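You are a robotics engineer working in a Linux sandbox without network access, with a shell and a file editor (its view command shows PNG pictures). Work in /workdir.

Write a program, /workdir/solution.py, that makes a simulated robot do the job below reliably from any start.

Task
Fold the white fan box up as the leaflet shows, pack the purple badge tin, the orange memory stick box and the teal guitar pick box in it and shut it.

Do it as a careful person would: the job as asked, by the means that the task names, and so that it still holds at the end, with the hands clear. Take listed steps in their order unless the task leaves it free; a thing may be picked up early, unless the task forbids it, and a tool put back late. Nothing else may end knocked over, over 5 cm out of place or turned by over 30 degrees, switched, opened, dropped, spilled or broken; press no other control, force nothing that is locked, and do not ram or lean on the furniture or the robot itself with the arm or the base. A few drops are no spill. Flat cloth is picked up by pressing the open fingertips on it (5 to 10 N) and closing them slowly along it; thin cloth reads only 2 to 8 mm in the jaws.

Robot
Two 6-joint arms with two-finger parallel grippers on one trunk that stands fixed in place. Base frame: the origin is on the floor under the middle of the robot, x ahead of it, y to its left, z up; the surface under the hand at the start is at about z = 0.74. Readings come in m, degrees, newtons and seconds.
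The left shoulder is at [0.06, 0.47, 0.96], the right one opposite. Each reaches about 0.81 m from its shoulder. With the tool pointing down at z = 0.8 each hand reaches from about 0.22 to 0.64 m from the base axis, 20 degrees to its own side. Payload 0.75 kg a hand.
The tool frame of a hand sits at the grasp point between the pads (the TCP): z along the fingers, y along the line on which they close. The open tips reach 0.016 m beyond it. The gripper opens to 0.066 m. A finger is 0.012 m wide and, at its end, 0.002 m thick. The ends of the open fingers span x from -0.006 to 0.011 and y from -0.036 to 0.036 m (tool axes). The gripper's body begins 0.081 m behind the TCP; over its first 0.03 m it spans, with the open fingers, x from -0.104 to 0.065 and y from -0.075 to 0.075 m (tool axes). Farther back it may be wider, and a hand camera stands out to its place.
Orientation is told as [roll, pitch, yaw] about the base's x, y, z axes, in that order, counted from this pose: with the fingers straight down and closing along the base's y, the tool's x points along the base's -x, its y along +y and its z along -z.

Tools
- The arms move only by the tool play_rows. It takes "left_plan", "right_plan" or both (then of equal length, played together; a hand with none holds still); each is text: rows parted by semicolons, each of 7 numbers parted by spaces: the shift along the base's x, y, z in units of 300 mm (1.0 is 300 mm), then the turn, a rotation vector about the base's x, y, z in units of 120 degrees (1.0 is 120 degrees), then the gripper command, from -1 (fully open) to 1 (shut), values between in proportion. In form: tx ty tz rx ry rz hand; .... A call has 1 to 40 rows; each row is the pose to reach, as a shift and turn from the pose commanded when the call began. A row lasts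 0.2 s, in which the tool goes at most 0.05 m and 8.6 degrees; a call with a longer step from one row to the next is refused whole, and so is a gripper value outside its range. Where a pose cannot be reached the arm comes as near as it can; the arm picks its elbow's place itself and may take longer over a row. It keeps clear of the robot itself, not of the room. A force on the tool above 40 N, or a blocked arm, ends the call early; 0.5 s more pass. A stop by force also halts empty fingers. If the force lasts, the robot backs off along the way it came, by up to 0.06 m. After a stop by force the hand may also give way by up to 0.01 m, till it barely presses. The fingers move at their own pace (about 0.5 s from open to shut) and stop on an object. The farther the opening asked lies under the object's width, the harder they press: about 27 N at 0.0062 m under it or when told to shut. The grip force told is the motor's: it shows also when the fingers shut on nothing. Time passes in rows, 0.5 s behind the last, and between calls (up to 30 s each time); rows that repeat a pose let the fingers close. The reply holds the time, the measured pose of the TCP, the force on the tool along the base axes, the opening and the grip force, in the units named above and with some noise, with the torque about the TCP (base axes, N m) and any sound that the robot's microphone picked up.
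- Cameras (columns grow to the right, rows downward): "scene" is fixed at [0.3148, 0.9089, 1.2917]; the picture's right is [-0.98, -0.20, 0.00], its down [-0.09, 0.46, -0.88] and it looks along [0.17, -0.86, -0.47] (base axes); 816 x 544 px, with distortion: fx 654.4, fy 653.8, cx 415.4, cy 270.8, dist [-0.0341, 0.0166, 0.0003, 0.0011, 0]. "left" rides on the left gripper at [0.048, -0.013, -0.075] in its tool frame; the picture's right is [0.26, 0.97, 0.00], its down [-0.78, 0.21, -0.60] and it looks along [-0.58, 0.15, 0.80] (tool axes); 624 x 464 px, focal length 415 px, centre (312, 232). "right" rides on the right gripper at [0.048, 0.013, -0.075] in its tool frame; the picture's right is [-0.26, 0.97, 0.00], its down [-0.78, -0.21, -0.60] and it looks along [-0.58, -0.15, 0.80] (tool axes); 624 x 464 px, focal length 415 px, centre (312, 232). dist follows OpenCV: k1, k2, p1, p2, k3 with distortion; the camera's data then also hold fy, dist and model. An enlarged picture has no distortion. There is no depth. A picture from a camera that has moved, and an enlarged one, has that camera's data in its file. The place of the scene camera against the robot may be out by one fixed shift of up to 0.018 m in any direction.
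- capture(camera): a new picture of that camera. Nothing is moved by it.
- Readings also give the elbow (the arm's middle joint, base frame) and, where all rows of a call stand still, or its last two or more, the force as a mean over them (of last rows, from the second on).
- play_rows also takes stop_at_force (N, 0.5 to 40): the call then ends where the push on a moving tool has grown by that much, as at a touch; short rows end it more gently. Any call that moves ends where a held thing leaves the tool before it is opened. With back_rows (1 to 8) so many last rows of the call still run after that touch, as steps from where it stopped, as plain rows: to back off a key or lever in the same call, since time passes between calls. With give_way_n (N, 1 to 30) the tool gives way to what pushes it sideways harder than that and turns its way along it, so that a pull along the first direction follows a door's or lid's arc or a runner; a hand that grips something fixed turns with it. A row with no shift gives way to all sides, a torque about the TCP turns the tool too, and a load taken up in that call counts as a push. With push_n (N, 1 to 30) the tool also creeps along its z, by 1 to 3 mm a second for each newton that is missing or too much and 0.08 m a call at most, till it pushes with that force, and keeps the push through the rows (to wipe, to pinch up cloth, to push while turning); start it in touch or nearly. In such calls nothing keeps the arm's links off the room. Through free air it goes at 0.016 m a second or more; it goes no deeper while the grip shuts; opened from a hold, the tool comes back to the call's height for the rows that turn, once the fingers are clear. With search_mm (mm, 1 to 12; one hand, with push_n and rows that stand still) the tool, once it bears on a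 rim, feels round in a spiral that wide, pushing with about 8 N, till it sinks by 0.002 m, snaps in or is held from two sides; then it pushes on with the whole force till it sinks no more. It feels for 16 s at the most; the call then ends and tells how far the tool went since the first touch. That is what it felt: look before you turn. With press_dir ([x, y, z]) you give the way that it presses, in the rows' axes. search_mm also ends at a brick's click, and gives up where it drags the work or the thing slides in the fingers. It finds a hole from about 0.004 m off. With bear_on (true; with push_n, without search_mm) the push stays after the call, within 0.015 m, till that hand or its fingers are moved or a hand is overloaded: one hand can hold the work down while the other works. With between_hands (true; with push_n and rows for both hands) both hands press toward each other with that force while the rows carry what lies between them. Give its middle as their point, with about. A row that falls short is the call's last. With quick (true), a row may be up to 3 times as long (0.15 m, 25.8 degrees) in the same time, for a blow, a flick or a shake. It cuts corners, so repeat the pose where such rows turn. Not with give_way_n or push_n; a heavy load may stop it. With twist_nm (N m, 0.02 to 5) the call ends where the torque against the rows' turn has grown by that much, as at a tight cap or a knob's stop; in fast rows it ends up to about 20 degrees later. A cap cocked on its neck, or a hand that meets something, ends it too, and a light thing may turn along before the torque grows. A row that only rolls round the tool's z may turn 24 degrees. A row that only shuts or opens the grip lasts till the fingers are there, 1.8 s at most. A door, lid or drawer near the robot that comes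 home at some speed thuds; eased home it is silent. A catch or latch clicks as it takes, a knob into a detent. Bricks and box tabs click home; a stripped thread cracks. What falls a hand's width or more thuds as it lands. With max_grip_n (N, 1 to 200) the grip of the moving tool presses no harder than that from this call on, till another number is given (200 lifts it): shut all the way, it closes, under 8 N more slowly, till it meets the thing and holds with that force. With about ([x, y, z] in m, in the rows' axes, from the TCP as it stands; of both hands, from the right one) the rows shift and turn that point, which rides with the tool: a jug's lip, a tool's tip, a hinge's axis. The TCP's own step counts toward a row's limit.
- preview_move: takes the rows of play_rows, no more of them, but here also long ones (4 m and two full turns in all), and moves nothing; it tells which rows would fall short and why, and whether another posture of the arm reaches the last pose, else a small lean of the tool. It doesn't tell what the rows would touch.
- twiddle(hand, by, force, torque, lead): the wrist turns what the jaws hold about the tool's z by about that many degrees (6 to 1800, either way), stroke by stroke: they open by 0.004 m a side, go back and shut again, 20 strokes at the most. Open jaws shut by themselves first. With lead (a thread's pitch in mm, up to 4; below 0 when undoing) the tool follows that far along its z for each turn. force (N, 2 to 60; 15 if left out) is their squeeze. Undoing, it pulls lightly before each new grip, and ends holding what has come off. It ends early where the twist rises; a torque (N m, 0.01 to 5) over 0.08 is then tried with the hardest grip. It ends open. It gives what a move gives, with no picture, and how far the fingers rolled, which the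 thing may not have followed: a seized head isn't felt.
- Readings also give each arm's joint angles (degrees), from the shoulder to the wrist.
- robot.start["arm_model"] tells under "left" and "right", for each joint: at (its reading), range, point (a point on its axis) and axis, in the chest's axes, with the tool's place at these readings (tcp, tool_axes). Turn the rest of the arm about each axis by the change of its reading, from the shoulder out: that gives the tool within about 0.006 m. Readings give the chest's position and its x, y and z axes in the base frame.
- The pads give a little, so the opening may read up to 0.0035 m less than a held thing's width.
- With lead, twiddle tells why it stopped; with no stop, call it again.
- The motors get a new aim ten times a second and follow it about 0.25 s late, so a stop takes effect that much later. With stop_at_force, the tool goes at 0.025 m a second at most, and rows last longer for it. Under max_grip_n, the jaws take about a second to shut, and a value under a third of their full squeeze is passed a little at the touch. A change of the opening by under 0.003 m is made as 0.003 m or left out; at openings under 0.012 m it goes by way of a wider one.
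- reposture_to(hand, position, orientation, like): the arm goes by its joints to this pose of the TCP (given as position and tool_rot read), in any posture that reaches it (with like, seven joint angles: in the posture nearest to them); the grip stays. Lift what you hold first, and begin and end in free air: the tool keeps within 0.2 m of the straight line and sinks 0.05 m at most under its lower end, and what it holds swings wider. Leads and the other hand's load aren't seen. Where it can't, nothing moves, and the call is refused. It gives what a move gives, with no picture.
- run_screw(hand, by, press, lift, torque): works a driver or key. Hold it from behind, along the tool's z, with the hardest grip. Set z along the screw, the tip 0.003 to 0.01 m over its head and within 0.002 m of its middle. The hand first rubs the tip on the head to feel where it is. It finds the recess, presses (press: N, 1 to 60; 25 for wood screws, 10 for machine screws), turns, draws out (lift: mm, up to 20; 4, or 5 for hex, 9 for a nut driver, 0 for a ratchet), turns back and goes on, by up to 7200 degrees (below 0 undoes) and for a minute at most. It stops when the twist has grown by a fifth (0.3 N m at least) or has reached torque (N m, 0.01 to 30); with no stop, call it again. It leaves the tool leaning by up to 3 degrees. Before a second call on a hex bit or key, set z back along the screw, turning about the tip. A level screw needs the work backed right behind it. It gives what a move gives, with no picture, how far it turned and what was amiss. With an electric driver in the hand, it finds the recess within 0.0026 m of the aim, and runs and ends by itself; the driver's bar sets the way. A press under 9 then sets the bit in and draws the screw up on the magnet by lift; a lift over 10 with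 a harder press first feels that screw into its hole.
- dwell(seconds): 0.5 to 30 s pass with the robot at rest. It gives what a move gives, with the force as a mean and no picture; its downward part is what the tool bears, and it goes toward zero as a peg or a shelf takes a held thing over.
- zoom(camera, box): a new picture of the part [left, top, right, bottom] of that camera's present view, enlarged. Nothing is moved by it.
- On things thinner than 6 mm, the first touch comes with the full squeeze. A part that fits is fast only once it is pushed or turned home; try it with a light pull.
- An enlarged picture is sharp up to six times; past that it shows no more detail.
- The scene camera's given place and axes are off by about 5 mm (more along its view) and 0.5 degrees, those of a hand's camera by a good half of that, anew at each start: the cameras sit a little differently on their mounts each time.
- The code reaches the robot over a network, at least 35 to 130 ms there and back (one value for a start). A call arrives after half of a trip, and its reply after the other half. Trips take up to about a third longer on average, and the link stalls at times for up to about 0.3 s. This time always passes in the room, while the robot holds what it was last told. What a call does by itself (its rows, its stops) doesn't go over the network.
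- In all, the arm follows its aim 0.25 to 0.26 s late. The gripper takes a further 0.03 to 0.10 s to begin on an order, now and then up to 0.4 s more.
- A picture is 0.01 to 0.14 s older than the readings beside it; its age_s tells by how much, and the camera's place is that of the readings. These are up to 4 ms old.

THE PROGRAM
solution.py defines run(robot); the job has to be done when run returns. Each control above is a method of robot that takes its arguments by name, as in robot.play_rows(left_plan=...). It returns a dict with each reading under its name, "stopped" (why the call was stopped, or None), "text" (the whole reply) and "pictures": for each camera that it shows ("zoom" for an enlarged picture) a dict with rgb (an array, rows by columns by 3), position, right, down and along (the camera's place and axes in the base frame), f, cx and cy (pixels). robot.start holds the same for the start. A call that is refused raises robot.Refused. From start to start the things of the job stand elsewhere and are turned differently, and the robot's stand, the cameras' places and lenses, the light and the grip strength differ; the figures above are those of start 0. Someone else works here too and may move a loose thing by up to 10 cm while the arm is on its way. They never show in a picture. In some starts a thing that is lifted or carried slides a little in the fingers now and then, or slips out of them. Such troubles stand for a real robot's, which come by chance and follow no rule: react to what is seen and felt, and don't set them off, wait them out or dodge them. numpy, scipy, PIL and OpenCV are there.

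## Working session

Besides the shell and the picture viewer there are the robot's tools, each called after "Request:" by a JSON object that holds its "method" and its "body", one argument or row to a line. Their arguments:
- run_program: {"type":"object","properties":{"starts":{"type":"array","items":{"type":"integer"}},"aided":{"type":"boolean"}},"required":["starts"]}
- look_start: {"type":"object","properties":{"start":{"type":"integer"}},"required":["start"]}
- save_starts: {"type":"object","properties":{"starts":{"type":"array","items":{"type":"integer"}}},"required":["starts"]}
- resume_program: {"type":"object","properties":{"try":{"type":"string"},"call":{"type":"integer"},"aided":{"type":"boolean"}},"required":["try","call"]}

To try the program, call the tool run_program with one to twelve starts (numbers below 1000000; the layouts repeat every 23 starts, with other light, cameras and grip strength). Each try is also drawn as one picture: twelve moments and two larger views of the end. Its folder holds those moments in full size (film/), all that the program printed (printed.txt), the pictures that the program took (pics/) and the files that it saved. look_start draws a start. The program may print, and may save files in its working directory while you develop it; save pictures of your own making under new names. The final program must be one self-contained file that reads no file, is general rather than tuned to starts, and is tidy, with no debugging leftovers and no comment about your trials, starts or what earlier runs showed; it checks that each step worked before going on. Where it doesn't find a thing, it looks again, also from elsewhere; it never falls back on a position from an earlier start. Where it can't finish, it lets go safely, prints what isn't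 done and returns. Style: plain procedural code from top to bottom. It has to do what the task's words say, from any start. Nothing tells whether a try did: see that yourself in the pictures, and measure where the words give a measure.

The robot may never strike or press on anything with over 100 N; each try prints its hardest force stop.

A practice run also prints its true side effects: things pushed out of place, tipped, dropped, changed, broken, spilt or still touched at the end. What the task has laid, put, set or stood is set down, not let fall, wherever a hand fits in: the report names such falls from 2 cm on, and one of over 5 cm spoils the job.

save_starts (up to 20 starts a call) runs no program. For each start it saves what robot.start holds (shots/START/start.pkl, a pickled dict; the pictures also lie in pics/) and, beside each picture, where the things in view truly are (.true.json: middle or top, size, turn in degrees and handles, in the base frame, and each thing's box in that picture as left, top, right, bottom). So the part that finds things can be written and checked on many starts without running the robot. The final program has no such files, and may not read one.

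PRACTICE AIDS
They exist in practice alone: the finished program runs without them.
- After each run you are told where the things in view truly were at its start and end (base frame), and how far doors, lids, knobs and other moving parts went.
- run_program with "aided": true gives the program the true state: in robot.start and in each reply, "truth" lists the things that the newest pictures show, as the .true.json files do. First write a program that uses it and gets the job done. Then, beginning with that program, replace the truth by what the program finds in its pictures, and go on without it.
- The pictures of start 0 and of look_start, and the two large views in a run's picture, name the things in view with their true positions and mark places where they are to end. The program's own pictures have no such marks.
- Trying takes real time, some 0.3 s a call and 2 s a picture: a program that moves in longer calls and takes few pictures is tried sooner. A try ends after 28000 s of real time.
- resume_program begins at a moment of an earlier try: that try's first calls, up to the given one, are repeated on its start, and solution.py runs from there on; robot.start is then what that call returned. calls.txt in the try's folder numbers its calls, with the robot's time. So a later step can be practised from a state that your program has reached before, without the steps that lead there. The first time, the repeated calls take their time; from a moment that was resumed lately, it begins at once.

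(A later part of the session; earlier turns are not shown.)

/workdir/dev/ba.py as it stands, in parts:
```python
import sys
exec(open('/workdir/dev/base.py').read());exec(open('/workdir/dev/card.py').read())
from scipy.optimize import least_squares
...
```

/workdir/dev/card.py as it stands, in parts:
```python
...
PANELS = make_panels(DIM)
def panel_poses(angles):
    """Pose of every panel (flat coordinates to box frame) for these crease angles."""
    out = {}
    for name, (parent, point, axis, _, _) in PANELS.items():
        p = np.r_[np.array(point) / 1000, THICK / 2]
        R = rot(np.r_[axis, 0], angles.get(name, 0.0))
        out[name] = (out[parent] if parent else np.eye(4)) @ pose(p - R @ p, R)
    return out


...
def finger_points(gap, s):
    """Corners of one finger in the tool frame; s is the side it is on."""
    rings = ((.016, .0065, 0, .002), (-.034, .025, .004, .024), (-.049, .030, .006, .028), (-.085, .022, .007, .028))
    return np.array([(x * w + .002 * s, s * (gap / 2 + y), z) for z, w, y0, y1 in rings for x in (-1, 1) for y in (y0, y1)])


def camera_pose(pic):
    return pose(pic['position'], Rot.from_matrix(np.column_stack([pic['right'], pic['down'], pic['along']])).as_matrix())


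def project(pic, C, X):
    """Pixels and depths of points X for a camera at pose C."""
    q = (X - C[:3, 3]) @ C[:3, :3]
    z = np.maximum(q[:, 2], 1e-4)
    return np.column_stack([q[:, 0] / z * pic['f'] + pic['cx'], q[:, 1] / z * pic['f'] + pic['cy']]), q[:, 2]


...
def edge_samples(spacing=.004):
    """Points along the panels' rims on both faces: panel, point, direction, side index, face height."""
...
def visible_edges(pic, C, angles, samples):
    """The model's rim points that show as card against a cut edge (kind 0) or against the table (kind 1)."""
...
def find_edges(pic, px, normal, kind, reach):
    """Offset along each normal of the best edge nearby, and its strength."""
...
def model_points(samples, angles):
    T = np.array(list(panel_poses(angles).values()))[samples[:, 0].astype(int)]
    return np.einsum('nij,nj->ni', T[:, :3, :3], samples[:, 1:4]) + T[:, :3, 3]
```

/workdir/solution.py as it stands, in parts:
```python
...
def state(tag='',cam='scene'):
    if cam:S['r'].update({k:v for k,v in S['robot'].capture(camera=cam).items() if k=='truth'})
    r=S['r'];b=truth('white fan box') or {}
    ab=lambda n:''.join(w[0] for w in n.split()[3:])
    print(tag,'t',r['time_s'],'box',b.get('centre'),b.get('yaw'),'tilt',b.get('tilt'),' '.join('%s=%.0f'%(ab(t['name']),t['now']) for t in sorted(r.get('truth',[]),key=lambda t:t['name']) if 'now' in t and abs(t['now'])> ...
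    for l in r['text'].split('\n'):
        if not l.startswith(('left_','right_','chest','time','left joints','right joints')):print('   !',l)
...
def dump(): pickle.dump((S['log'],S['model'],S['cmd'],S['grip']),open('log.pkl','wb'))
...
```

```bash
cd /workdir; mkdir -p src; cat > src/a_arm.py <<'EOF'
import numpy as np
import cv2
from scipy.spatial.transform import Rotation

UP = np.array([0.0, 0.0, 1.0])
DOWN = np.diag([-1.0, 1.0, -1.0])
HANDS = ('left', 'right')
TABLE = 0.74
OPEN = 0.066
TIP = 0.016
JOINTS = [0, 1, 3, 4, 5, 6]
STATE = {}
ARM = {h: {} for h in HANDS}


class Stuck(Exception):
    """A step could not be done."""


# ---------------------------------------------------------------- poses

def sin(deg):
    return np.sin(np.radians(deg))


def cos(deg):
    return np.cos(np.radians(deg))


def unit(v):
    return np.asarray(v, float) / np.linalg.norm(v)


def exp(w):
    return cv2.Rodrigues(np.asarray(w, float))[0]


def log(R):
    return Rotation.from_matrix(R).as_rotvec()


def rot(axis, deg):
    return exp(unit(axis) * np.radians(deg))


def pose(p=(0, 0, 0), R=np.eye(3)):
    T = np.eye(4)
    T[:3, :3], T[:3, 3] = R, p
    return T


def inv(T):
    return pose(-T[:3, :3].T @ T[:3, 3], T[:3, :3].T)


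def apply(T, X):
    return np.asarray(X, float) @ T[:3, :3].T + T[:3, 3]


def turn_about(point, axis, deg):
    R = rot(axis, deg)
    return pose(np.asarray(point, float) - R @ point, R)


def between(A, B, t):
    return pose(A[:3, 3] + (B[:3, 3] - A[:3, 3]) * t, exp(log(B[:3, :3] @ A[:3, :3].T) * t) @ A[:3, :3])


def apart(A, B):
    """Distance and angle in degrees between two poses."""
    return np.linalg.norm(A[:3, 3] - B[:3, 3]), np.degrees(np.linalg.norm(log(A[:3, :3] @ B[:3, :3].T)))


def axes(z, y):
    """Tool orientation with the fingers along z, closing along y."""
    z = unit(z)
    y = unit(np.asarray(y, float) - z * np.dot(y, z))
    return np.column_stack([np.cross(y, z), y, z])


# ---------------------------------------------------------------- arms

def chain(h, q):
    """Tool pose, Jacobian and joint places for joint angles q."""
    m = ARM[h]
    T, turns, points = m['chest'], [], []
    for axis, point, angle in zip(m['axis'], m['point'], q - m['at']):
        turns.append(T[:3, :3] @ axis)
        points.append(T[:3, :3] @ point + T[:3, 3])
        R = exp(axis * np.radians(angle))
        T = T @ pose(point - R @ point, R)
    T = T @ m['tool']
    turns, points = np.array(turns), np.array(points)
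    return T, np.vstack([np.cross(turns, T[:3, 3] - points).T, turns.T]), points


def fk(h, q):
    return chain(h, q)[0]


def ik(h, T, q):
    """Joint angles near q for tool pose T, or None."""
    q = np.array(q, float)
    for _ in range(40):
        F, J, _ = chain(h, q)
        e = np.r_[T[:3, 3] - F[:3, 3], cv2.Rodrigues(T[:3, :3] @ F[:3, :3].T)[0].ravel()]
        if np.abs(e).max() < 2e-5:
            return q
        d = np.degrees(np.linalg.solve(J.T @ J + 1e-6 * np.eye(6), J.T @ e))
        q += d * min(1, 25 / np.abs(d).max())
    return None


def joint_room(h, q):
    """Degrees left to the nearest joint limit or singular posture; below 0 if q is not usable."""
    if q is None:
        return -99.0
    low, high = ARM[h]['range'].T
    return min((q - low - 6).min(), (high - 6 - q).min(), q[2] - 22, 158 - q[2], abs(q[4]) - 8)


def postures(h, T):
    """The usable elbow-up joint angles for tool pose T."""
    found = []
    wrist = T[:3, 3] - .2 * T[:3, 2] - apply(ARM[h]['chest'], ARM[h]['point'][1])
    if not .12 < np.linalg.norm(wrist) < .59:
        return found
    waist = np.degrees(np.arctan2(wrist[1], wrist[0])) * ARM[h]['axis'][0][2]
    for roll in (-90, 90):
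        q = ik(h, T, [waist, 25, 90, 0, 60, roll])
        if q is not None:
            break
    if q is not None:
        for flip in (q, q * [1, 1, 1, 1, -1, 1] + [0, 0, 0, 180, 0, 180]):
            flip = (flip + 180) % 360 - 180
            if joint_room(h, flip) > 0:
                found.append(flip)
    return found


def weight_torque(h, q):
    T, J, points = chain(h, q)
    masses = ((1, .8, (points[1] + points[2]) / 2), (2, .6, (points[2] + points[4]) / 2), (4, .9, points[4] + .08 * T[:3, 2]),
              (5, .1, points[4] + .09 * T[:3, 2] - .07 * T[:3, 0]))
    return np.array([sum(np.cross(c - points[j], -9.81 * m * UP) @ J[3:, j] for k, m, c in masses if k >= j) for j in range(6)])


def servo_error(h, q):
    """Per joint, in degrees: how far it sags under the arm's weight, and how far friction makes it trail."""
    g = weight_torque(h, q)
    return g * [0, -.11, -.11, .3, -.15, -4], np.array([.18, .27 + .07 * abs(g[1]), .38, .18, .22, .15])


def read_pose(h):
    r = STATE['reply']
    return pose(r[h + '_position'], Rotation.from_euler('xyz', r[h + '_tool_rot'], degrees=True).as_matrix() @ DOWN)


def read_joints(h):
    q = np.array(STATE['reply'][h + '_joint angles'])[JOINTS]
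    fine = ik(h, read_pose(h), q)
    return q if fine is None or np.abs(fine - q).max() > .5 else fine


def joints(h):
    return read_joints(h) + ARM[h]['offset']


def tool(h):
    return fk(h, joints(h))


def aim(h):
    return fk(h, ARM[h]['q'])


def force(h):
    return np.array(STATE['reply'].get(h + '_mean force', STATE['reply'][h + '_ft_force']))


def opening(h):
    return STATE['reply'][h + '_finger_gap']


def set_up(robot):
    start = robot.start
    STATE.update(robot=robot, reply=start)
    for h in HANDS:
        m = start['arm_model'][h]
        ARM[h].update({k: np.array(m[k], float)[JOINTS] for k in ('at', 'range', 'point', 'axis')})
        ARM[h].update(chest=pose(start['chest position'], np.array(start['chest axes']).T), offset=np.zeros(6), gap=OPEN,
                      tool=pose(m['tcp'], exp(log(np.array(m['tool_axes']).T))), trim=np.zeros(6))
        ARM[h]['axis'] /= np.linalg.norm(ARM[h]['axis'], axis=1)[:, None]
        ARM[h]['q'] = read_joints(h)
        ARM[h]['sent'] = fk(h, ARM[h]['q'] + servo_error(h, ARM[h]['q'])[0])


def send(plans, **options):
    """Play rows given as commanded poses and openings. False if the call ended early."""
    rows = {}
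    for h, plan in plans.items():
        last = ARM[h]['sent']
        rows[h + '_plan'] = ';'.join(' '.join('%.6f' % x for x in np.r_[
            (T[:3, 3] - last[:3, 3]) / .3, np.degrees(log(T[:3, :3] @ last[:3, :3].T)) / 120,
            np.clip(1 - 2 * gap / OPEN, -1, 1)]) for T, gap in plan)
    reply = STATE['reply'] = STATE['robot'].play_rows(**rows, **options)
    ended = bool(reply['stopped']) or 'out of reach' in reply['text']
    for h, plan in plans.items():
        ARM[h]['sent'], ARM[h]['gap'] = plan[-1]
        if ended:
            ARM[h]['sent'], ARM[h]['q'] = read_pose(h), joints(h)
    if ended:
        print('ENDED', [l for l in reply['text'].split('\n') if 'stopped' in l or 'reach' in l])  # DEV
    return not ended


def play(plans, **options):
    """Take the hands through lists of (true joint angles, opening), making up for sag and friction."""
    count = max(len(p) for p in plans.values())
    commands = {}
    for h, plan in plans.items():
        before, way, commands[h] = joints(h), np.zeros(6), []
        for q, gap in plan + plan[-1:] * (count - len(plan)):
            if np.abs(q - before).max() > 1e-3:
                way = np.clip((q - before) / .06, -1, 1)
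            sag, friction = servo_error(h, q)
            commands[h].append((fk(h, q - ARM[h]['offset'] + sag + way * friction + ARM[h]['trim']), gap))
            before = q
        ARM[h]['q'] = before
    limit = 2.9 if options.get('quick') else .97
    rows = {h: [] for h in plans}
    for i in range(count):
        last = {h: rows[h][-1][0] if rows[h] else ARM[h]['sent'] for h in plans}
        n = max(int(max(np.divide(apart(last[h], commands[h][i][0]), (.05, 8.6))) / limit) + 1 for h in plans)
        for h in plans:
            rows[h] += [(between(last[h], commands[h][i][0], (k + 1) / n), commands[h][i][1]) for k in range(n)]
    total = len(next(iter(rows.values())))
    return all(send({h: r[k:k + 40] for h, r in rows.items()}, **options) for k in range(0, total, 40))


def line(h, poses, gap=None, step=.03, turn=6.5, start=None):
    """A plan along straight lines through these tool poses."""
    q = ARM[h]['q'] if start is None else start
    A, plan = fk(h, q), []
    for B in poses:
        n = int(max(np.divide(apart(A, B), (step, turn))) + .999) or 1
        for i in range(n):
            q = ik(h, between(A, B, (i + 1) / n), q)
            if joint_room(h, q) < -4:
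                raise Stuck('the %s arm does not reach' % h)
            plan.append((q, ARM[h]['gap'] if gap is None else gap))
        A = B
    return plan


def swing(h, goal, gap=None, start=None):
    """A plan straight through joint space."""
    q = ARM[h]['q'] if start is None else start
    way = [fk(h, q + (goal - q) * t) for t in np.linspace(0, 1, 9)]
    n = int(8 * max(max(np.divide(apart(A, B), (.04, 8))) for A, B in zip(way, way[1:]))) + 1
    return [(q + (goal - q) * (i + 1) / n, ARM[h]['gap'] if gap is None else gap) for i in range(n)]


def move(h, poses, gap=None, step=.03, turn=6.5, **options):
    return play({h: line(h, poses, gap, step, turn)}, **options)


def grip(h, gap, **options):
    return send({h: [(ARM[h]['sent'], gap)]}, **options)


def settle(h, tolerance=.0007, tries=3):
    """Nudge the command until the hand is where it is meant to be."""
    for _ in range(tries):
        off = ARM[h]['q'] - joints(h)
        if np.linalg.norm(apply(aim(h), TIP * UP) - apply(tool(h), TIP * UP)) < tolerance and np.abs(off).max() < .6:
            return
        sag, friction = servo_error(h, ARM[h]['q'])
        rest = read_joints(h) + sag
        lead = ik(h, ARM[h]['sent'], rest) - rest
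        way = np.sign(off) * (np.abs(off) > .04)
        lead = np.where(way == 0, lead, way * np.maximum(way * lead, .85 * friction) + off)
        send({h: [(fk(h, rest + lead), ARM[h]['gap'])]})


def resync(h):
    """Make the commanded pose known again by giving it outright, in free air."""
    q = read_joints(h)
    T = fk(h, q + servo_error(h, q)[0])
    turn = Rotation.from_matrix(T[:3, :3] @ DOWN).as_euler('xyz', degrees=True)
    STATE['reply'] = STATE['robot'].reposture_to(hand=h, position=T[:3, 3].tolist(), orientation=turn.tolist(),
                                                 like=STATE['reply'][h + '_joint angles'])
    ARM[h]['sent'], ARM[h]['q'] = T, joints(h)


EOF
python3 - <<'EOF'
s=open('/workdir/dev/card.py').read()
s=s.replace("pose(p - R @ p, R)","pose(p - R @ p, R)").replace("Rot.from_matrix(np.column_stack([pic['right'], pic['down'], pic['along']])).as_matrix()","exp(log(np.column_stack([pic['right'], pic['down'], pic['along']])))")
s+='''

# ---------------------------------------------------------------- fitting the model to pictures

BOX = {'pose': None, 'angles': {}}
SAMPLES = edge_samples()
SEEN = {'scene': np.zeros(6), 'left': np.zeros(6), 'right': np.zeros(6)}


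def shifted(x):
    return pose(x[:3], exp(x[3:]))


def hide_body(mask, pic, C, points):
    """Mark the convex hull of these points, as far as it lies ahead of the camera."""
    local = apply(inv(C), points)
    ahead, behind = local[local[:, 2] > .01], local[local[:, 2] <= .01]
    if len(ahead) and len(behind):
        t = (ahead[:, None, 2] - .01) / (ahead[:, None, 2] - behind[None, :, 2])
        ahead = np.vstack([ahead, (ahead[:, None] + t[..., None] * (behind[None] - ahead[:, None])).reshape(-1, 3)])
    if len(ahead) > 2:
        cv2.fillConvexPoly(mask, cv2.convexHull(project(pic, np.eye(4), ahead)[0].astype(np.int32)), 1)


def corners(x, y, z):
    return np.array([(a, b, c) for a in x for b in y for c in z], float)


def arm_bodies(h, q, gap):
    """The arm as clouds of points whose hulls cover it: two fingers, then the rest."""
    T, _, points = chain(h, q)
    hand = [finger_points(gap, -1), finger_points(gap, 1), corners((-.03, .03), (-.075, .075), (-.11, -.081)),
            corners((.03, .067), (-.027, .027), (-.105, -.07)), corners((-.106, 0), (-.025, .025), (-.15, -.1)),
            corners((-.035, .035), (-.03, .03), (-.22, -.1))]
    cube = corners(*[(-.03, .03)] * 3)
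    return [apply(T, b) for b in hand] + [np.vstack([points[a] + cube, points[b] + cube]) for a, b in ((4, 2), (2, 0))]


def view_pose(view, offset=None, mount=None):
    """Where the camera of a picture truly was."""
    cam = view['camera']
    mount = SEEN[cam] if mount is None else mount
    if cam == 'scene':
        return camera_pose(view) @ shifted(mount)
    return fk(cam, view['q'] + (ARM[cam]['offset'] if offset is None else offset)) @ view['mount'] @ shifted(mount)


def as_view(pic, cam):
    """A picture with what is needed to place it, and with the robot's own parts marked."""
    view = dict(pic, camera=cam, table_green=.15)
    if cam != 'scene':
        view['q'] = read_joints(cam)
        view['mount'] = inv(fk(cam, view['q'])) @ camera_pose(pic)
    C, mask = view_pose(view), np.zeros(pic['rgb'].shape[:2], np.uint8)
    for h in HANDS:
        for body in arm_bodies(h, joints(h), opening(h))[:2 if h == cam else None]:
            hide_body(mask, view, C, body)
    black = (cv2.GaussianBlur(pic['rgb'].max(2), (0, 0), 1) < 70).astype(np.uint8)
    black = cv2.morphologyEx(black, cv2.MORPH_OPEN, np.ones((17, 17), np.uint8)) & cv2.dilate(mask, np.ones((61, 61), np.uint8))
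    view['hidden'] = cv2.dilate(mask | black, np.ones((13, 13), np.uint8)).astype(np.float32)
    VIEWS.append((view, dict(BOX['angles']), BOX['pose'], STATE['reply'].get('truth')))  # DEV
    return view


def look(cam):
    return as_view(STATE['robot'].capture(camera=cam)['pictures'][cam], cam)


def look_from_afar(centre, radius):
    """An enlarged picture of the scene camera around a point."""
    pic = STATE['robot'].start['pictures']['scene'] if 'scene' not in STATE else STATE['scene']
    (at,), (depth,) = project(pic, camera_pose(pic) @ shifted(SEEN['scene']), np.array([centre]))
    size = np.array(pic['rgb'].shape[1::-1])
    half = np.minimum(np.array([1, size[1] / size[0]]) * max(radius / depth * pic['f'], size[0] / 12), size / 2)
    at = np.clip(at, half, size - half)
    box = [int(x) for x in np.r_[at - half, at + half]]
    return as_view(STATE['robot'].zoom(camera='scene', box=box)['pictures']['zoom'], 'scene')


def fit(views, spread, reaches):
    """Fit the box to the edges in these pictures. spread names what may change, and by about how much:
    'box' (6 numbers), creases (degrees), a camera's mount or an arm's joint offsets. Returns the share of
    each panel's expected edge points that was found, and how many were expected."""
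    blocks, sigma = {}, []
    slack = [.0007] * 3 + [.0025] * 3
    for key, s in list(spread.items()) + [(i, slack) for i in range(len(views))]:
        s = np.atleast_1d(s)
        blocks[key] = np.arange(len(sigma), len(sigma) + len(s))
        sigma += list(s)
    sigma = np.array(sigma, float)
    x = np.zeros(len(sigma))

    def part(x, key, size=6):
        return x[blocks[key]] if key in blocks else np.zeros(size)

    def angles_of(x):
        return {name: BOX['angles'].get(name, 0.0) + part(x, name, 1)[0] for name in PANELS}

    def eye(x, i):
        cam = views[i]['camera']
        offset = None if cam == 'scene' else ARM[cam]['offset'] + part(x, cam + ' joints')
        C = view_pose(views[i], offset, SEEN[cam] + part(x, cam))
        return inv(BOX['pose'] @ shifted(part(x, 'box'))) @ C @ shifted(part(x, i))

    creases = [k for k in blocks if k in PANELS]
    for reach in reaches:
        H, g = np.eye(len(x)), -x / sigma
        found, wanted = np.zeros(len(PANELS)), np.zeros(len(PANELS))
        angles = angles_of(x)
        for i, view in enumerate(views):
            C = eye(x, i)
            samples, normal, kind = visible_edges(view, C, angles, SAMPLES)
            X = model_points(samples, angles)
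            px, depth = project(view, C, X)
            free = view['hidden'][px[:, 1].astype(int), px[:, 0].astype(int)] == 0
            if free.sum() < 3:
                continue
            samples, normal, kind, X, px, depth = (a[free] for a in (samples, normal, kind, X, px, depth))
            per_mm = view['f'] / depth / 1000
            search = np.clip(reach * np.median(per_mm), 2.5, 70)
            d, strength = find_edges(view, px, normal, kind, np.round(search))
            np.add.at(wanted, samples[:, 0].astype(int), 1)
            np.add.at(found, samples[:, 0].astype(int), (strength > .4) & (np.abs(d) < np.maximum(1.5, per_mm)))
            J = np.zeros((len(d), len(x)))
            for key in [k for k in ('box', view['camera'], view['camera'] + ' joints', i) if k in blocks] + creases:
                for j in blocks[key]:
                    y = x.copy()
                    y[j] += sigma[j] * 1e-3
                    moved = project(view, C, model_points(samples, angles_of(y))) if key in PANELS else project(view, eye(y, i), X)
                    J[:, j] = ((moved[0] - px) * normal).sum(1) * 1e3
            weight = (strength > .4) / (1 + (4 * d / search) ** 2) / (search / 2) ** 2
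            H += J.T @ (J * weight[:, None])
            g += J.T @ (weight * d)
        x += sigma * np.linalg.solve(H, g)
    BOX['angles'] = angles_of(x)
    BOX['pose'] = BOX['pose'] @ shifted(part(x, 'box'))
    for cam in SEEN:
        SEEN[cam] = SEEN[cam] + part(x, cam)
    for h in HANDS:
        ARM[h]['offset'] = ARM[h]['offset'] + part(x, h + ' joints')
        ARM[h]['q'] = ARM[h]['q'] + part(x, h + ' joints')
    doubt = sigma * np.sqrt(np.diag(np.linalg.inv(H)))
    return dict(share=found.sum() / max(wanted.sum(), 1), found=dict(zip(PANELS, found)), wanted=dict(zip(PANELS, wanted)),
                doubt={key: doubt[j] for key, j in blocks.items()})


'''
open('/workdir/src/b_card.py','w').write(s)
EOF
cat > src/z_dev.py <<'EOF'
import pickle
np.set_printoptions(precision=2,suppress=True,linewidth=200)
VIEWS=[]
NAMES={'left side':'sideL','right side':'sideR','left front ear':'front_earL','right front ear':'front_earR','left back ear':'back_earL','right back ear':'back_earR','front wall':'front','wall top':'top','inner wall':'inner','back wall':'back','lid':'lid','left lid wing':'wingL','right lid wing':'wingR'}
SHORT={'sideL':'sL','sideR':'sR','front_earL':'feL','front_earR':'feR','back_earL':'beL','back_earR':'beR','front':'F','top':'T','inner':'I','back':'B','lid':'Lid','wingL':'wL','wingR':'wR','tuck':'tk'}
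def true_state(tr=None):
    tr=tr or STATE['reply'].get('truth') or [];B=None;a={};tilt=0
    for t in tr:
        if t['name']=='white fan box':B=pose(t['centre'][:2]+[t['centre'][2]-.0015],rot(UP,t['yaw']));tilt=t['tilt']
        elif 'now' in t and t['name'].startswith('white fan box'):a[NAMES.get(t['name'][14:],'tuck')]=t['now']
    return B,a,tilt
def fmt(a):return ' '.join('%s=%.0f'%(SHORT[k],a[k]) for k in SHORT if k in a and abs(a[k])>.5)
def yaw_of(B):return np.degrees(np.arctan2(B[1,0],B[0,0]))
def say(tag='',h=None,off=(0,0,TIP)):
    B,a,tilt=true_state();r=STATE['reply']
    s='%s t%.0f'%(tag,r['time_s'])
    if B is not None:s+=' box %s %.0f%s %s'%((B[:3,3]*1000).round(0),yaw_of(B),' tilt %s'%tilt if tilt else '',fmt(a))
    if h:s+=' | tip %s err %s F %s gap %.1f/%.0fN'%((apply(inv(BOX['pose'])@tool(h),off)*1000).round(1),(inv(BOX['pose'])[:3,:3]@(apply(tool(h),off)-apply(aim(h),off))*1000).round(1),(BOX['pose'][:3,:3].T@force(h)).round(0),opening(h)*1000,r[h+'_grip_force'])
    print(s,*[l for l in r['text'].split('\n') if not l.startswith(('left_','right_','chest','time','left joints','right joints','stops so'))])
def save(name='state'):
    pickle.dump((ARM,BOX,SEEN,{k:v for k,v in STATE.items() if k not in('robot','reply')}),open(name+'.pkl','wb'))
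    print('SAVED',name,'call',STATE['robot']._n)
def save_views():
    pickle.dump(([({k:v for k,v in w.items() if k!='channels'}|{'hidden':w['hidden'].astype('u1')},a,b,t) for w,a,b,t in VIEWS],ARM,SEEN,BOX),open('views.pkl','wb'))
def load(robot,blob):
    import base64,zlib
    a,b,s,st=pickle.loads(zlib.decompress(base64.b64decode(blob)))
    for h in HANDS:ARM[h].update(a[h])
    BOX.update(b);SEEN.update(s);STATE.update(st);STATE.update(robot=robot,reply=robot.start)
def overlay(view,name=None):
    C=inv(BOX['pose'])@view_pose(view);im=view['rgb'][...,::-1].copy();im[view['hidden']>0]//=2
    sm,n,kind=visible_edges(view,C,BOX['angles'],SAMPLES);px,_=project(view,C,model_points(sm,BOX['angles']))
    for p,k in zip(px,kind):cv2.circle(im,tuple((p*16).astype(int)),18,(0,0,255) if k else (255,255,0),-1,cv2.LINE_AA,4)
    if name:cv2.imwrite('o_%03d_%s.png'%(STATE['robot']._n,name),im)
    return im
def snap(r=.2,v=0):return look_from_afar(apply(BOX['pose'],[0,v,.04]),r)
EOF
cat > src/c_cal.py <<'EOF'
ON_TABLE = np.array([1, 1, .01, .002, .002, 6])
JOINT_DOUBT = [.8, .8, .8, 2.5, 1.5, 2.0]
MOUNT_DOUBT = [.003] * 3 + [.005] * 3


def viewing_posture(h, target, distance, tilt, heading, spin):
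    """Joint angles with which the hand's camera looks at a point from this far, tilted towards a heading."""
    R = rot([-sin(heading), cos(heading), 0], -tilt) @ rot(UP, spin) @ DOWN
    ray = unit([-.45, .1 if h == 'left' else -.1, .9])
    T = pose(target - R @ (np.array([.048, 0, -.075]) + ray * distance), R)
    found = [q for q in postures(h, T) if q[4] > 0 and abs(q[3]) < 80]
    return found[0] if found and T[2, 3] > TABLE + .09 else None


def calibrate(h, count=8):
    """Look at the flat blank from several postures and work out the arm's joint offsets and its camera's place."""
    rng = np.random.default_rng(1)
    options = []
    for _ in range(400):
        target = apply(BOX['pose'], [rng.uniform(-.06, .06), rng.uniform(-.08, .12), 0])
        q = viewing_posture(h, target, rng.uniform(.2, .36), rng.uniform(0, 45), rng.uniform(0, 360), rng.uniform(-150, 150))
        if q is not None and unit(target - apply(fk(h, q), [.048, 0, -.075]))[2] < -.6 and joint_room(h, q) > 6:
            options.append(q)
    chosen = [min(options, key=lambda q: np.abs(q - ARM[h]['q']).sum())]
    while len(chosen) < count:
        chosen.append(max(options, key=lambda q: min(np.linalg.norm((q - c) * [2, 1, 1, 1.5, 1.5, .7]) for c in chosen)))
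    views, first = [], (ARM[h]['offset'], SEEN[h])
    while chosen:
        q = chosen.pop(int(np.argmin([np.abs(c - ARM[h]['q']).max() for c in chosen])))
        play({h: swing(h, q)})
        views.append(look(h))
    r = fit(views, {'box': ON_TABLE * .004, h + ' joints': JOINT_DOUBT, h: MOUNT_DOUBT}, (25, 18, 12, 8, 5, 3, 2, 1.5, 1, 1))
    print(h, r['share'], ARM[h]['offset'], r['doubt'][h + ' joints'], SEEN[h] * 1000, r['doubt'][h] * 1000)  # DEV
    return views


EOF
cat > dev/build.py <<'EOF'
import sys,glob,base64,zlib
# build.py experiment.py [state.pkl]
s=''.join(open(f).read() for f in sorted(glob.glob('/workdir/src/*.py')))
if len(sys.argv)>2:s+='\nBLOB=%r\n'%base64.b64encode(zlib.compress(open(glob.glob(sys.argv[2])[0],'rb').read()))
else:s+='\nBLOB=None\n'
s+=open(sys.argv[1]).read()
compile(s,'solution.py','exec');open('/workdir/solution.py','w').write(s)
EOF
cat > dev/e5.py <<'EOF'
def run(robot):
    set_up(robot);BOX['pose']=true_state()[0]
    STATE['scene']={k:(np.zeros(v.shape,'u1') if k=='rgb' else v) for k,v in robot.start['pictures']['scene'].items()}
    for h in HANDS:resync(h);say('resync',h)
    park={h:postures(h,pose([.3,s*.35,1.05],DOWN))[0] for h,s in (('left',1),('right',-1))}
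    play({h:swing(h,park[h]) for h in HANDS})
    for h in HANDS:
        v=calibrate(h);overlay(v[-1],h);play({h:swing(h,park[h])})
    v=snap(.3,.05);print(fit([v],{'scene':[.012]*3+[.01]*3},(25,18,12,8,5,3,2,1.5,1))['share'],SEEN['scene']*1000);overlay(v,'scene')
    say('cal');print(BOX['pose'][:3,3]*1000,yaw_of(BOX['pose']));save();save_views()
    h='left'
    for u,v in ((0,0),(-.05,.15)):
        R=BOX['pose'][:3,:3]@axes(-UP,[-1,0,0])
        P=lambda z:pose(apply(BOX['pose'],[u,v,z+TIP]),R)
        move(h,[P(.05)],0)
        for z in (.015,.008,.006,.005,.004,.003,.002,.001,0,.003,.005,.01):
            move(h,[P(z)],step=.01);say('z%.0f'%(z*1000),h)
            if z>.007:settle(h);say('  settled',h)
EOF
python3 dev/build.py dev/e5.py
```

```text
(no output)
```

Request:
{"method": "run_program", "body": {
  "starts": [19],
  "aided": true
}}

```text
start 19: the program ran to its end; ended at 120 s after 81 calls; force stops 0; side effects: none; picture: runs/009_start19/film.png
truly, at the start (base frame, m): white fan box middle [0.355, 0.093, 0.741], turned -80.0 degrees; purple badge tin middle [0.318, -0.175, 0.758], turned -101.0 degrees; white fan box inside top [0.357, 0.094, 0.743], turned -80.0 degrees; orange memory stick box middle [0.382, -0.223, 0.757], turned -120.0 degrees; teal guitar pick box middle [0.46, -0.239, 0.757], turned -104.0 degrees; white fan box front wall middle [0.265, 0.078, 0.741], turned to -0.0 degrees (shut 90.0, open 0.0); white fan box left side middle [0.337, 0.201, 0.741], turned to 0.0 degrees (shut 90.0, open 0.0); white fan box back wall middle [0.446, 0.109, 0.741], turned to -0.0 degrees (shut 90.0, open 0.0); white fan box wall top middle [0.239, 0.074, 0.741], turned to -0.0 degrees (shut 90.0, open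 0.0); white fan box left front ear middle [0.244, 0.185, 0.741], turned to -0.0 degrees (shut 90.0, open 0.0); white fan box right side middle [0.373, -0.014, 0.741], turned to 0.0 degrees (shut 90.0, open 0.0); white fan box inner wall middle [0.214, 0.069, 0.741], turned to -0.0 degrees (shut 90.0, open 0.0); white fan box left back ear middle [0.427, 0.216, 0.741], turned to 0.0 degrees (shut 90.0, open 0.0); brown goods board middle [0.386, -0.214, 0.744], turned -113.0 degrees; white fan box right front ear middle [0.28, -0.03, 0.741], turned to -0.0 degrees (shut 90.0, open 0.0); white fan box right back ear middle [0.463, 0.001, 0.741], turned to 0.0 degrees (shut 90.0, open 0.0)
truly, at the end (base frame, m): white fan box middle [0.356, 0.093, 0.742], turned -80.0 degrees; purple badge tin middle [0.318, -0.175, 0.758], turned -101.0 degrees; white fan box inside top [0.357, 0.093, 0.743], turned -80.0 degrees; orange memory stick box middle [0.382, -0.223, 0.757], turned -120.0 degrees; teal guitar pick box middle [0.46, -0.239, 0.757], turned -104.0 degrees; white fan box lid middle [0.532, 0.122, 0.741], turned to 0.0 degrees (shut 90.0, open 0.0); white fan box left lid wing middle [0.518, 0.22, 0.742], turned to 0.0 degrees (shut 90.0, open 0.0); white fan box back wall middle [0.446, 0.108, 0.742], turned to -0.0 degrees (shut 90.0, open 0.0); white fan box left back ear middle [0.427, 0.215, 0.742], turned to 0.0 degrees (shut 90.0, open 0.0); white fan box lid flap middle [0.612, 0.136, 0.742], turned to 0.0 degrees (shut 90.0, open 0.0); white fan box right lid wing middle [0.551, 0.025, 0.742], turned to 0.0 degrees (shut 90.0, open 0.0); white fan box right back ear middle [0.464, 0.0, 0.742], turned to 0.0 degrees (shut 90.0, open 0.0); white fan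 box left side middle [0.338, 0.2, 0.742], turned to 0.0 degrees (shut 90.0, open 0.0); white fan box right side middle [0.374, -0.015, 0.742], turned to 0.0 degrees (shut 90.0, open 0.0); white fan box front wall middle [0.265, 0.077, 0.742], turned to 0.0 degrees (shut 90.0, open 0.0); white fan box left front ear middle [0.245, 0.184, 0.742], turned to 0.0 degrees (shut 90.0, open 0.0)
truly, parts that move: white fan box front wall turns from 90 (shut) to 0 (open) degrees: -0 at the start, -0 to -0 on the way, 0 at the end; white fan box left side turns from 90 (shut) to 0 (open) degrees: 0 at the start, 0 to 0 on the way, 0 at the end; white fan box back wall turns from 90 (shut) to 0 (open) degrees: -0 at the start, -0 to -0 on the way, -0 at the end; white fan box wall top turns from 90 (shut) to 0 (open) degrees: -0 at the start, -0 to -0 on the way, -0 at the end; white fan box left front ear turns from 90 (shut) to 0 (open) degrees: -0 at the start, -0 to -0 on the way, 0 at the end; white fan box right side turns from 90 (shut) to 0 (open) degrees: 0 at the start, 0 to 0 on the way, 0 at the end; white fan box inner wall turns from 90 (shut) to 0 (open) degrees: -0 at the start, -0 to -0 on the way, -0 at the end; white fan box left back ear turns from 90 (shut) to 0 (open) degrees: 0 at the start, 0 to 0 on the way, 0 at the end
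. -1.  2.] gap 0.0/25N
z3 t93 box [355.  93. 740.] -80  | tip [-0.4 -0.2  3.3] err [-0.4 -0.2  0.3] F [-4. -1.  8.] gap 0.0/25N
z2 t94 box [355.  93. 740.] -80  | tip [-0.4 -0.1  3.3] err [-0.4 -0.1  1.3] F [-4. -2.  9.] gap 0.0/24N
z1 t95 box [355.  93. 740.] -80  | tip [-0.3 -0.1  3.3] err [-0.3 -0.1  2.3] F [-5. -3. 12.] gap 0.0/24N
z0 t96 box [356.  93. 740.] -80  | tip [0.3 0.6 3.4] err [0.3 0.6 3.4] F [-2. -1. 16.] gap 0.0/25N
z3 t96 box [356.  93. 740.] -80  | tip [0.3 0.5 3.6] err [0.3 0.5 0.6] F [-0. -0.  6.] gap 0.0/25N
z5 t97 box [356.  93. 740.] -80  | tip [-1.9 -0.8  3.7] err [-1.9 -0.8 -1.3] F [ 4.  2. -4.] gap 0.0/25N
z10 t98 box [356.  93. 740.] -80  | tip [-1.7 -0.5  6.9] err [-1.7 -0.5 -3.1] F [ 5.  2. -5.] gap 0.0/24N
  settled t100 box [356.  93. 740.] -80  | tip [-0.4  0.6 10. ] err [-0.4  0.6 -0. ] F [ 3.  1. -5.] gap 0.0/26N
z15 t104 box [356.  93. 740.] -80  | tip [-51.  149.5  11.8] err [-1.  -0.5 -3.2] F [2. 1. 2.] gap 0.0/25N
  settled t106 box [356.  93. 740.] -80  | tip [-50.3 149.7  14.6] err [-0.3 -0.3 -0.4] F [ 4.  5. -3.] gap 0.0/25N
z8 t106 box [356.  93. 740.] -80  | tip [-51.4 148.9   5.6] err [-1.4 -1.1 -2.4] F [-0. -1.  3.] gap 0.0/25N
  settled t109 box [356.  93. 740.] -80  | tip [-53.1 148.1   7.7] err [-3.1 -1.9 -0.3] F [ 6.  6. -5.] gap 0.0/25N
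z6 t110 box [356.  93. 740.] -80  | tip [-51.  149.9   3.4] err [-1.  -0.1 -2.6] F [-6. -7.  4.] gap 0.0/25N
z5 t110 box [356.  93. 740.] -80  | tip [-50.4 150.4   3.5] err [-0.4  0.4 -1.5] F [ 8.  8. -2.] gap 0.0/25N
z4 t111 box [356.  93. 740.] -80  | tip [-51.1 149.9   3.6] err [-1.1 -0.1 -0.4] F [-3. -3. -2.] gap 0.0/24N
z3 t112 box [356.  92. 740.] -81  | tip [-49.9 151.1   3.4] err [0.1 1.1 0.4] F [-7. -8.  4.] gap 0.0/25N
z2 t113 box [356.  92. 740.] -81  | tip [-49.7 151.3   3.2] err [0.3 1.3 1.2] F [-3. -4.  9.] gap 0.0/25N
z1 t114 box [356.  92. 740.] -81  | tip [-49.7 151.3   3.1] err [0.3 1.3 2.1] F [ 2.  4. 13.] gap 0.0/24N
z0 t115 box [357.  92. 740.] -81  | tip [-49.7 151.3   3.2] err [0.3 1.3 3.2] F [-9. -9. 11.] gap 0.0/24N
z3 t116 box [356.  92. 740.] -80  | tip [-50.6 150.2   3.5] err [-0.6  0.2  0.5] F [ 9.  9. -2.] gap 0.0/25N
z5 t116 box [356.  93. 740.] -80  | tip [-50.3 149.4   4.3] err [-0.3 -0.6 -0.7] F [-1. -1. -3.] gap 0.0/24N
z10 t117 box [356.  93. 740.] -80  | tip [-49.5 150.    7.3] err [ 0.5  0.1 -2.7] F [ 8.  9. -4.] gap 0.0/25N
  settled t120 box [356.  93. 740.] -80  | tip [-48.5 152.8  11.6] err [1.5 2.8 1.6] F [-1. -0. -1.] gap 0.0/25N
```

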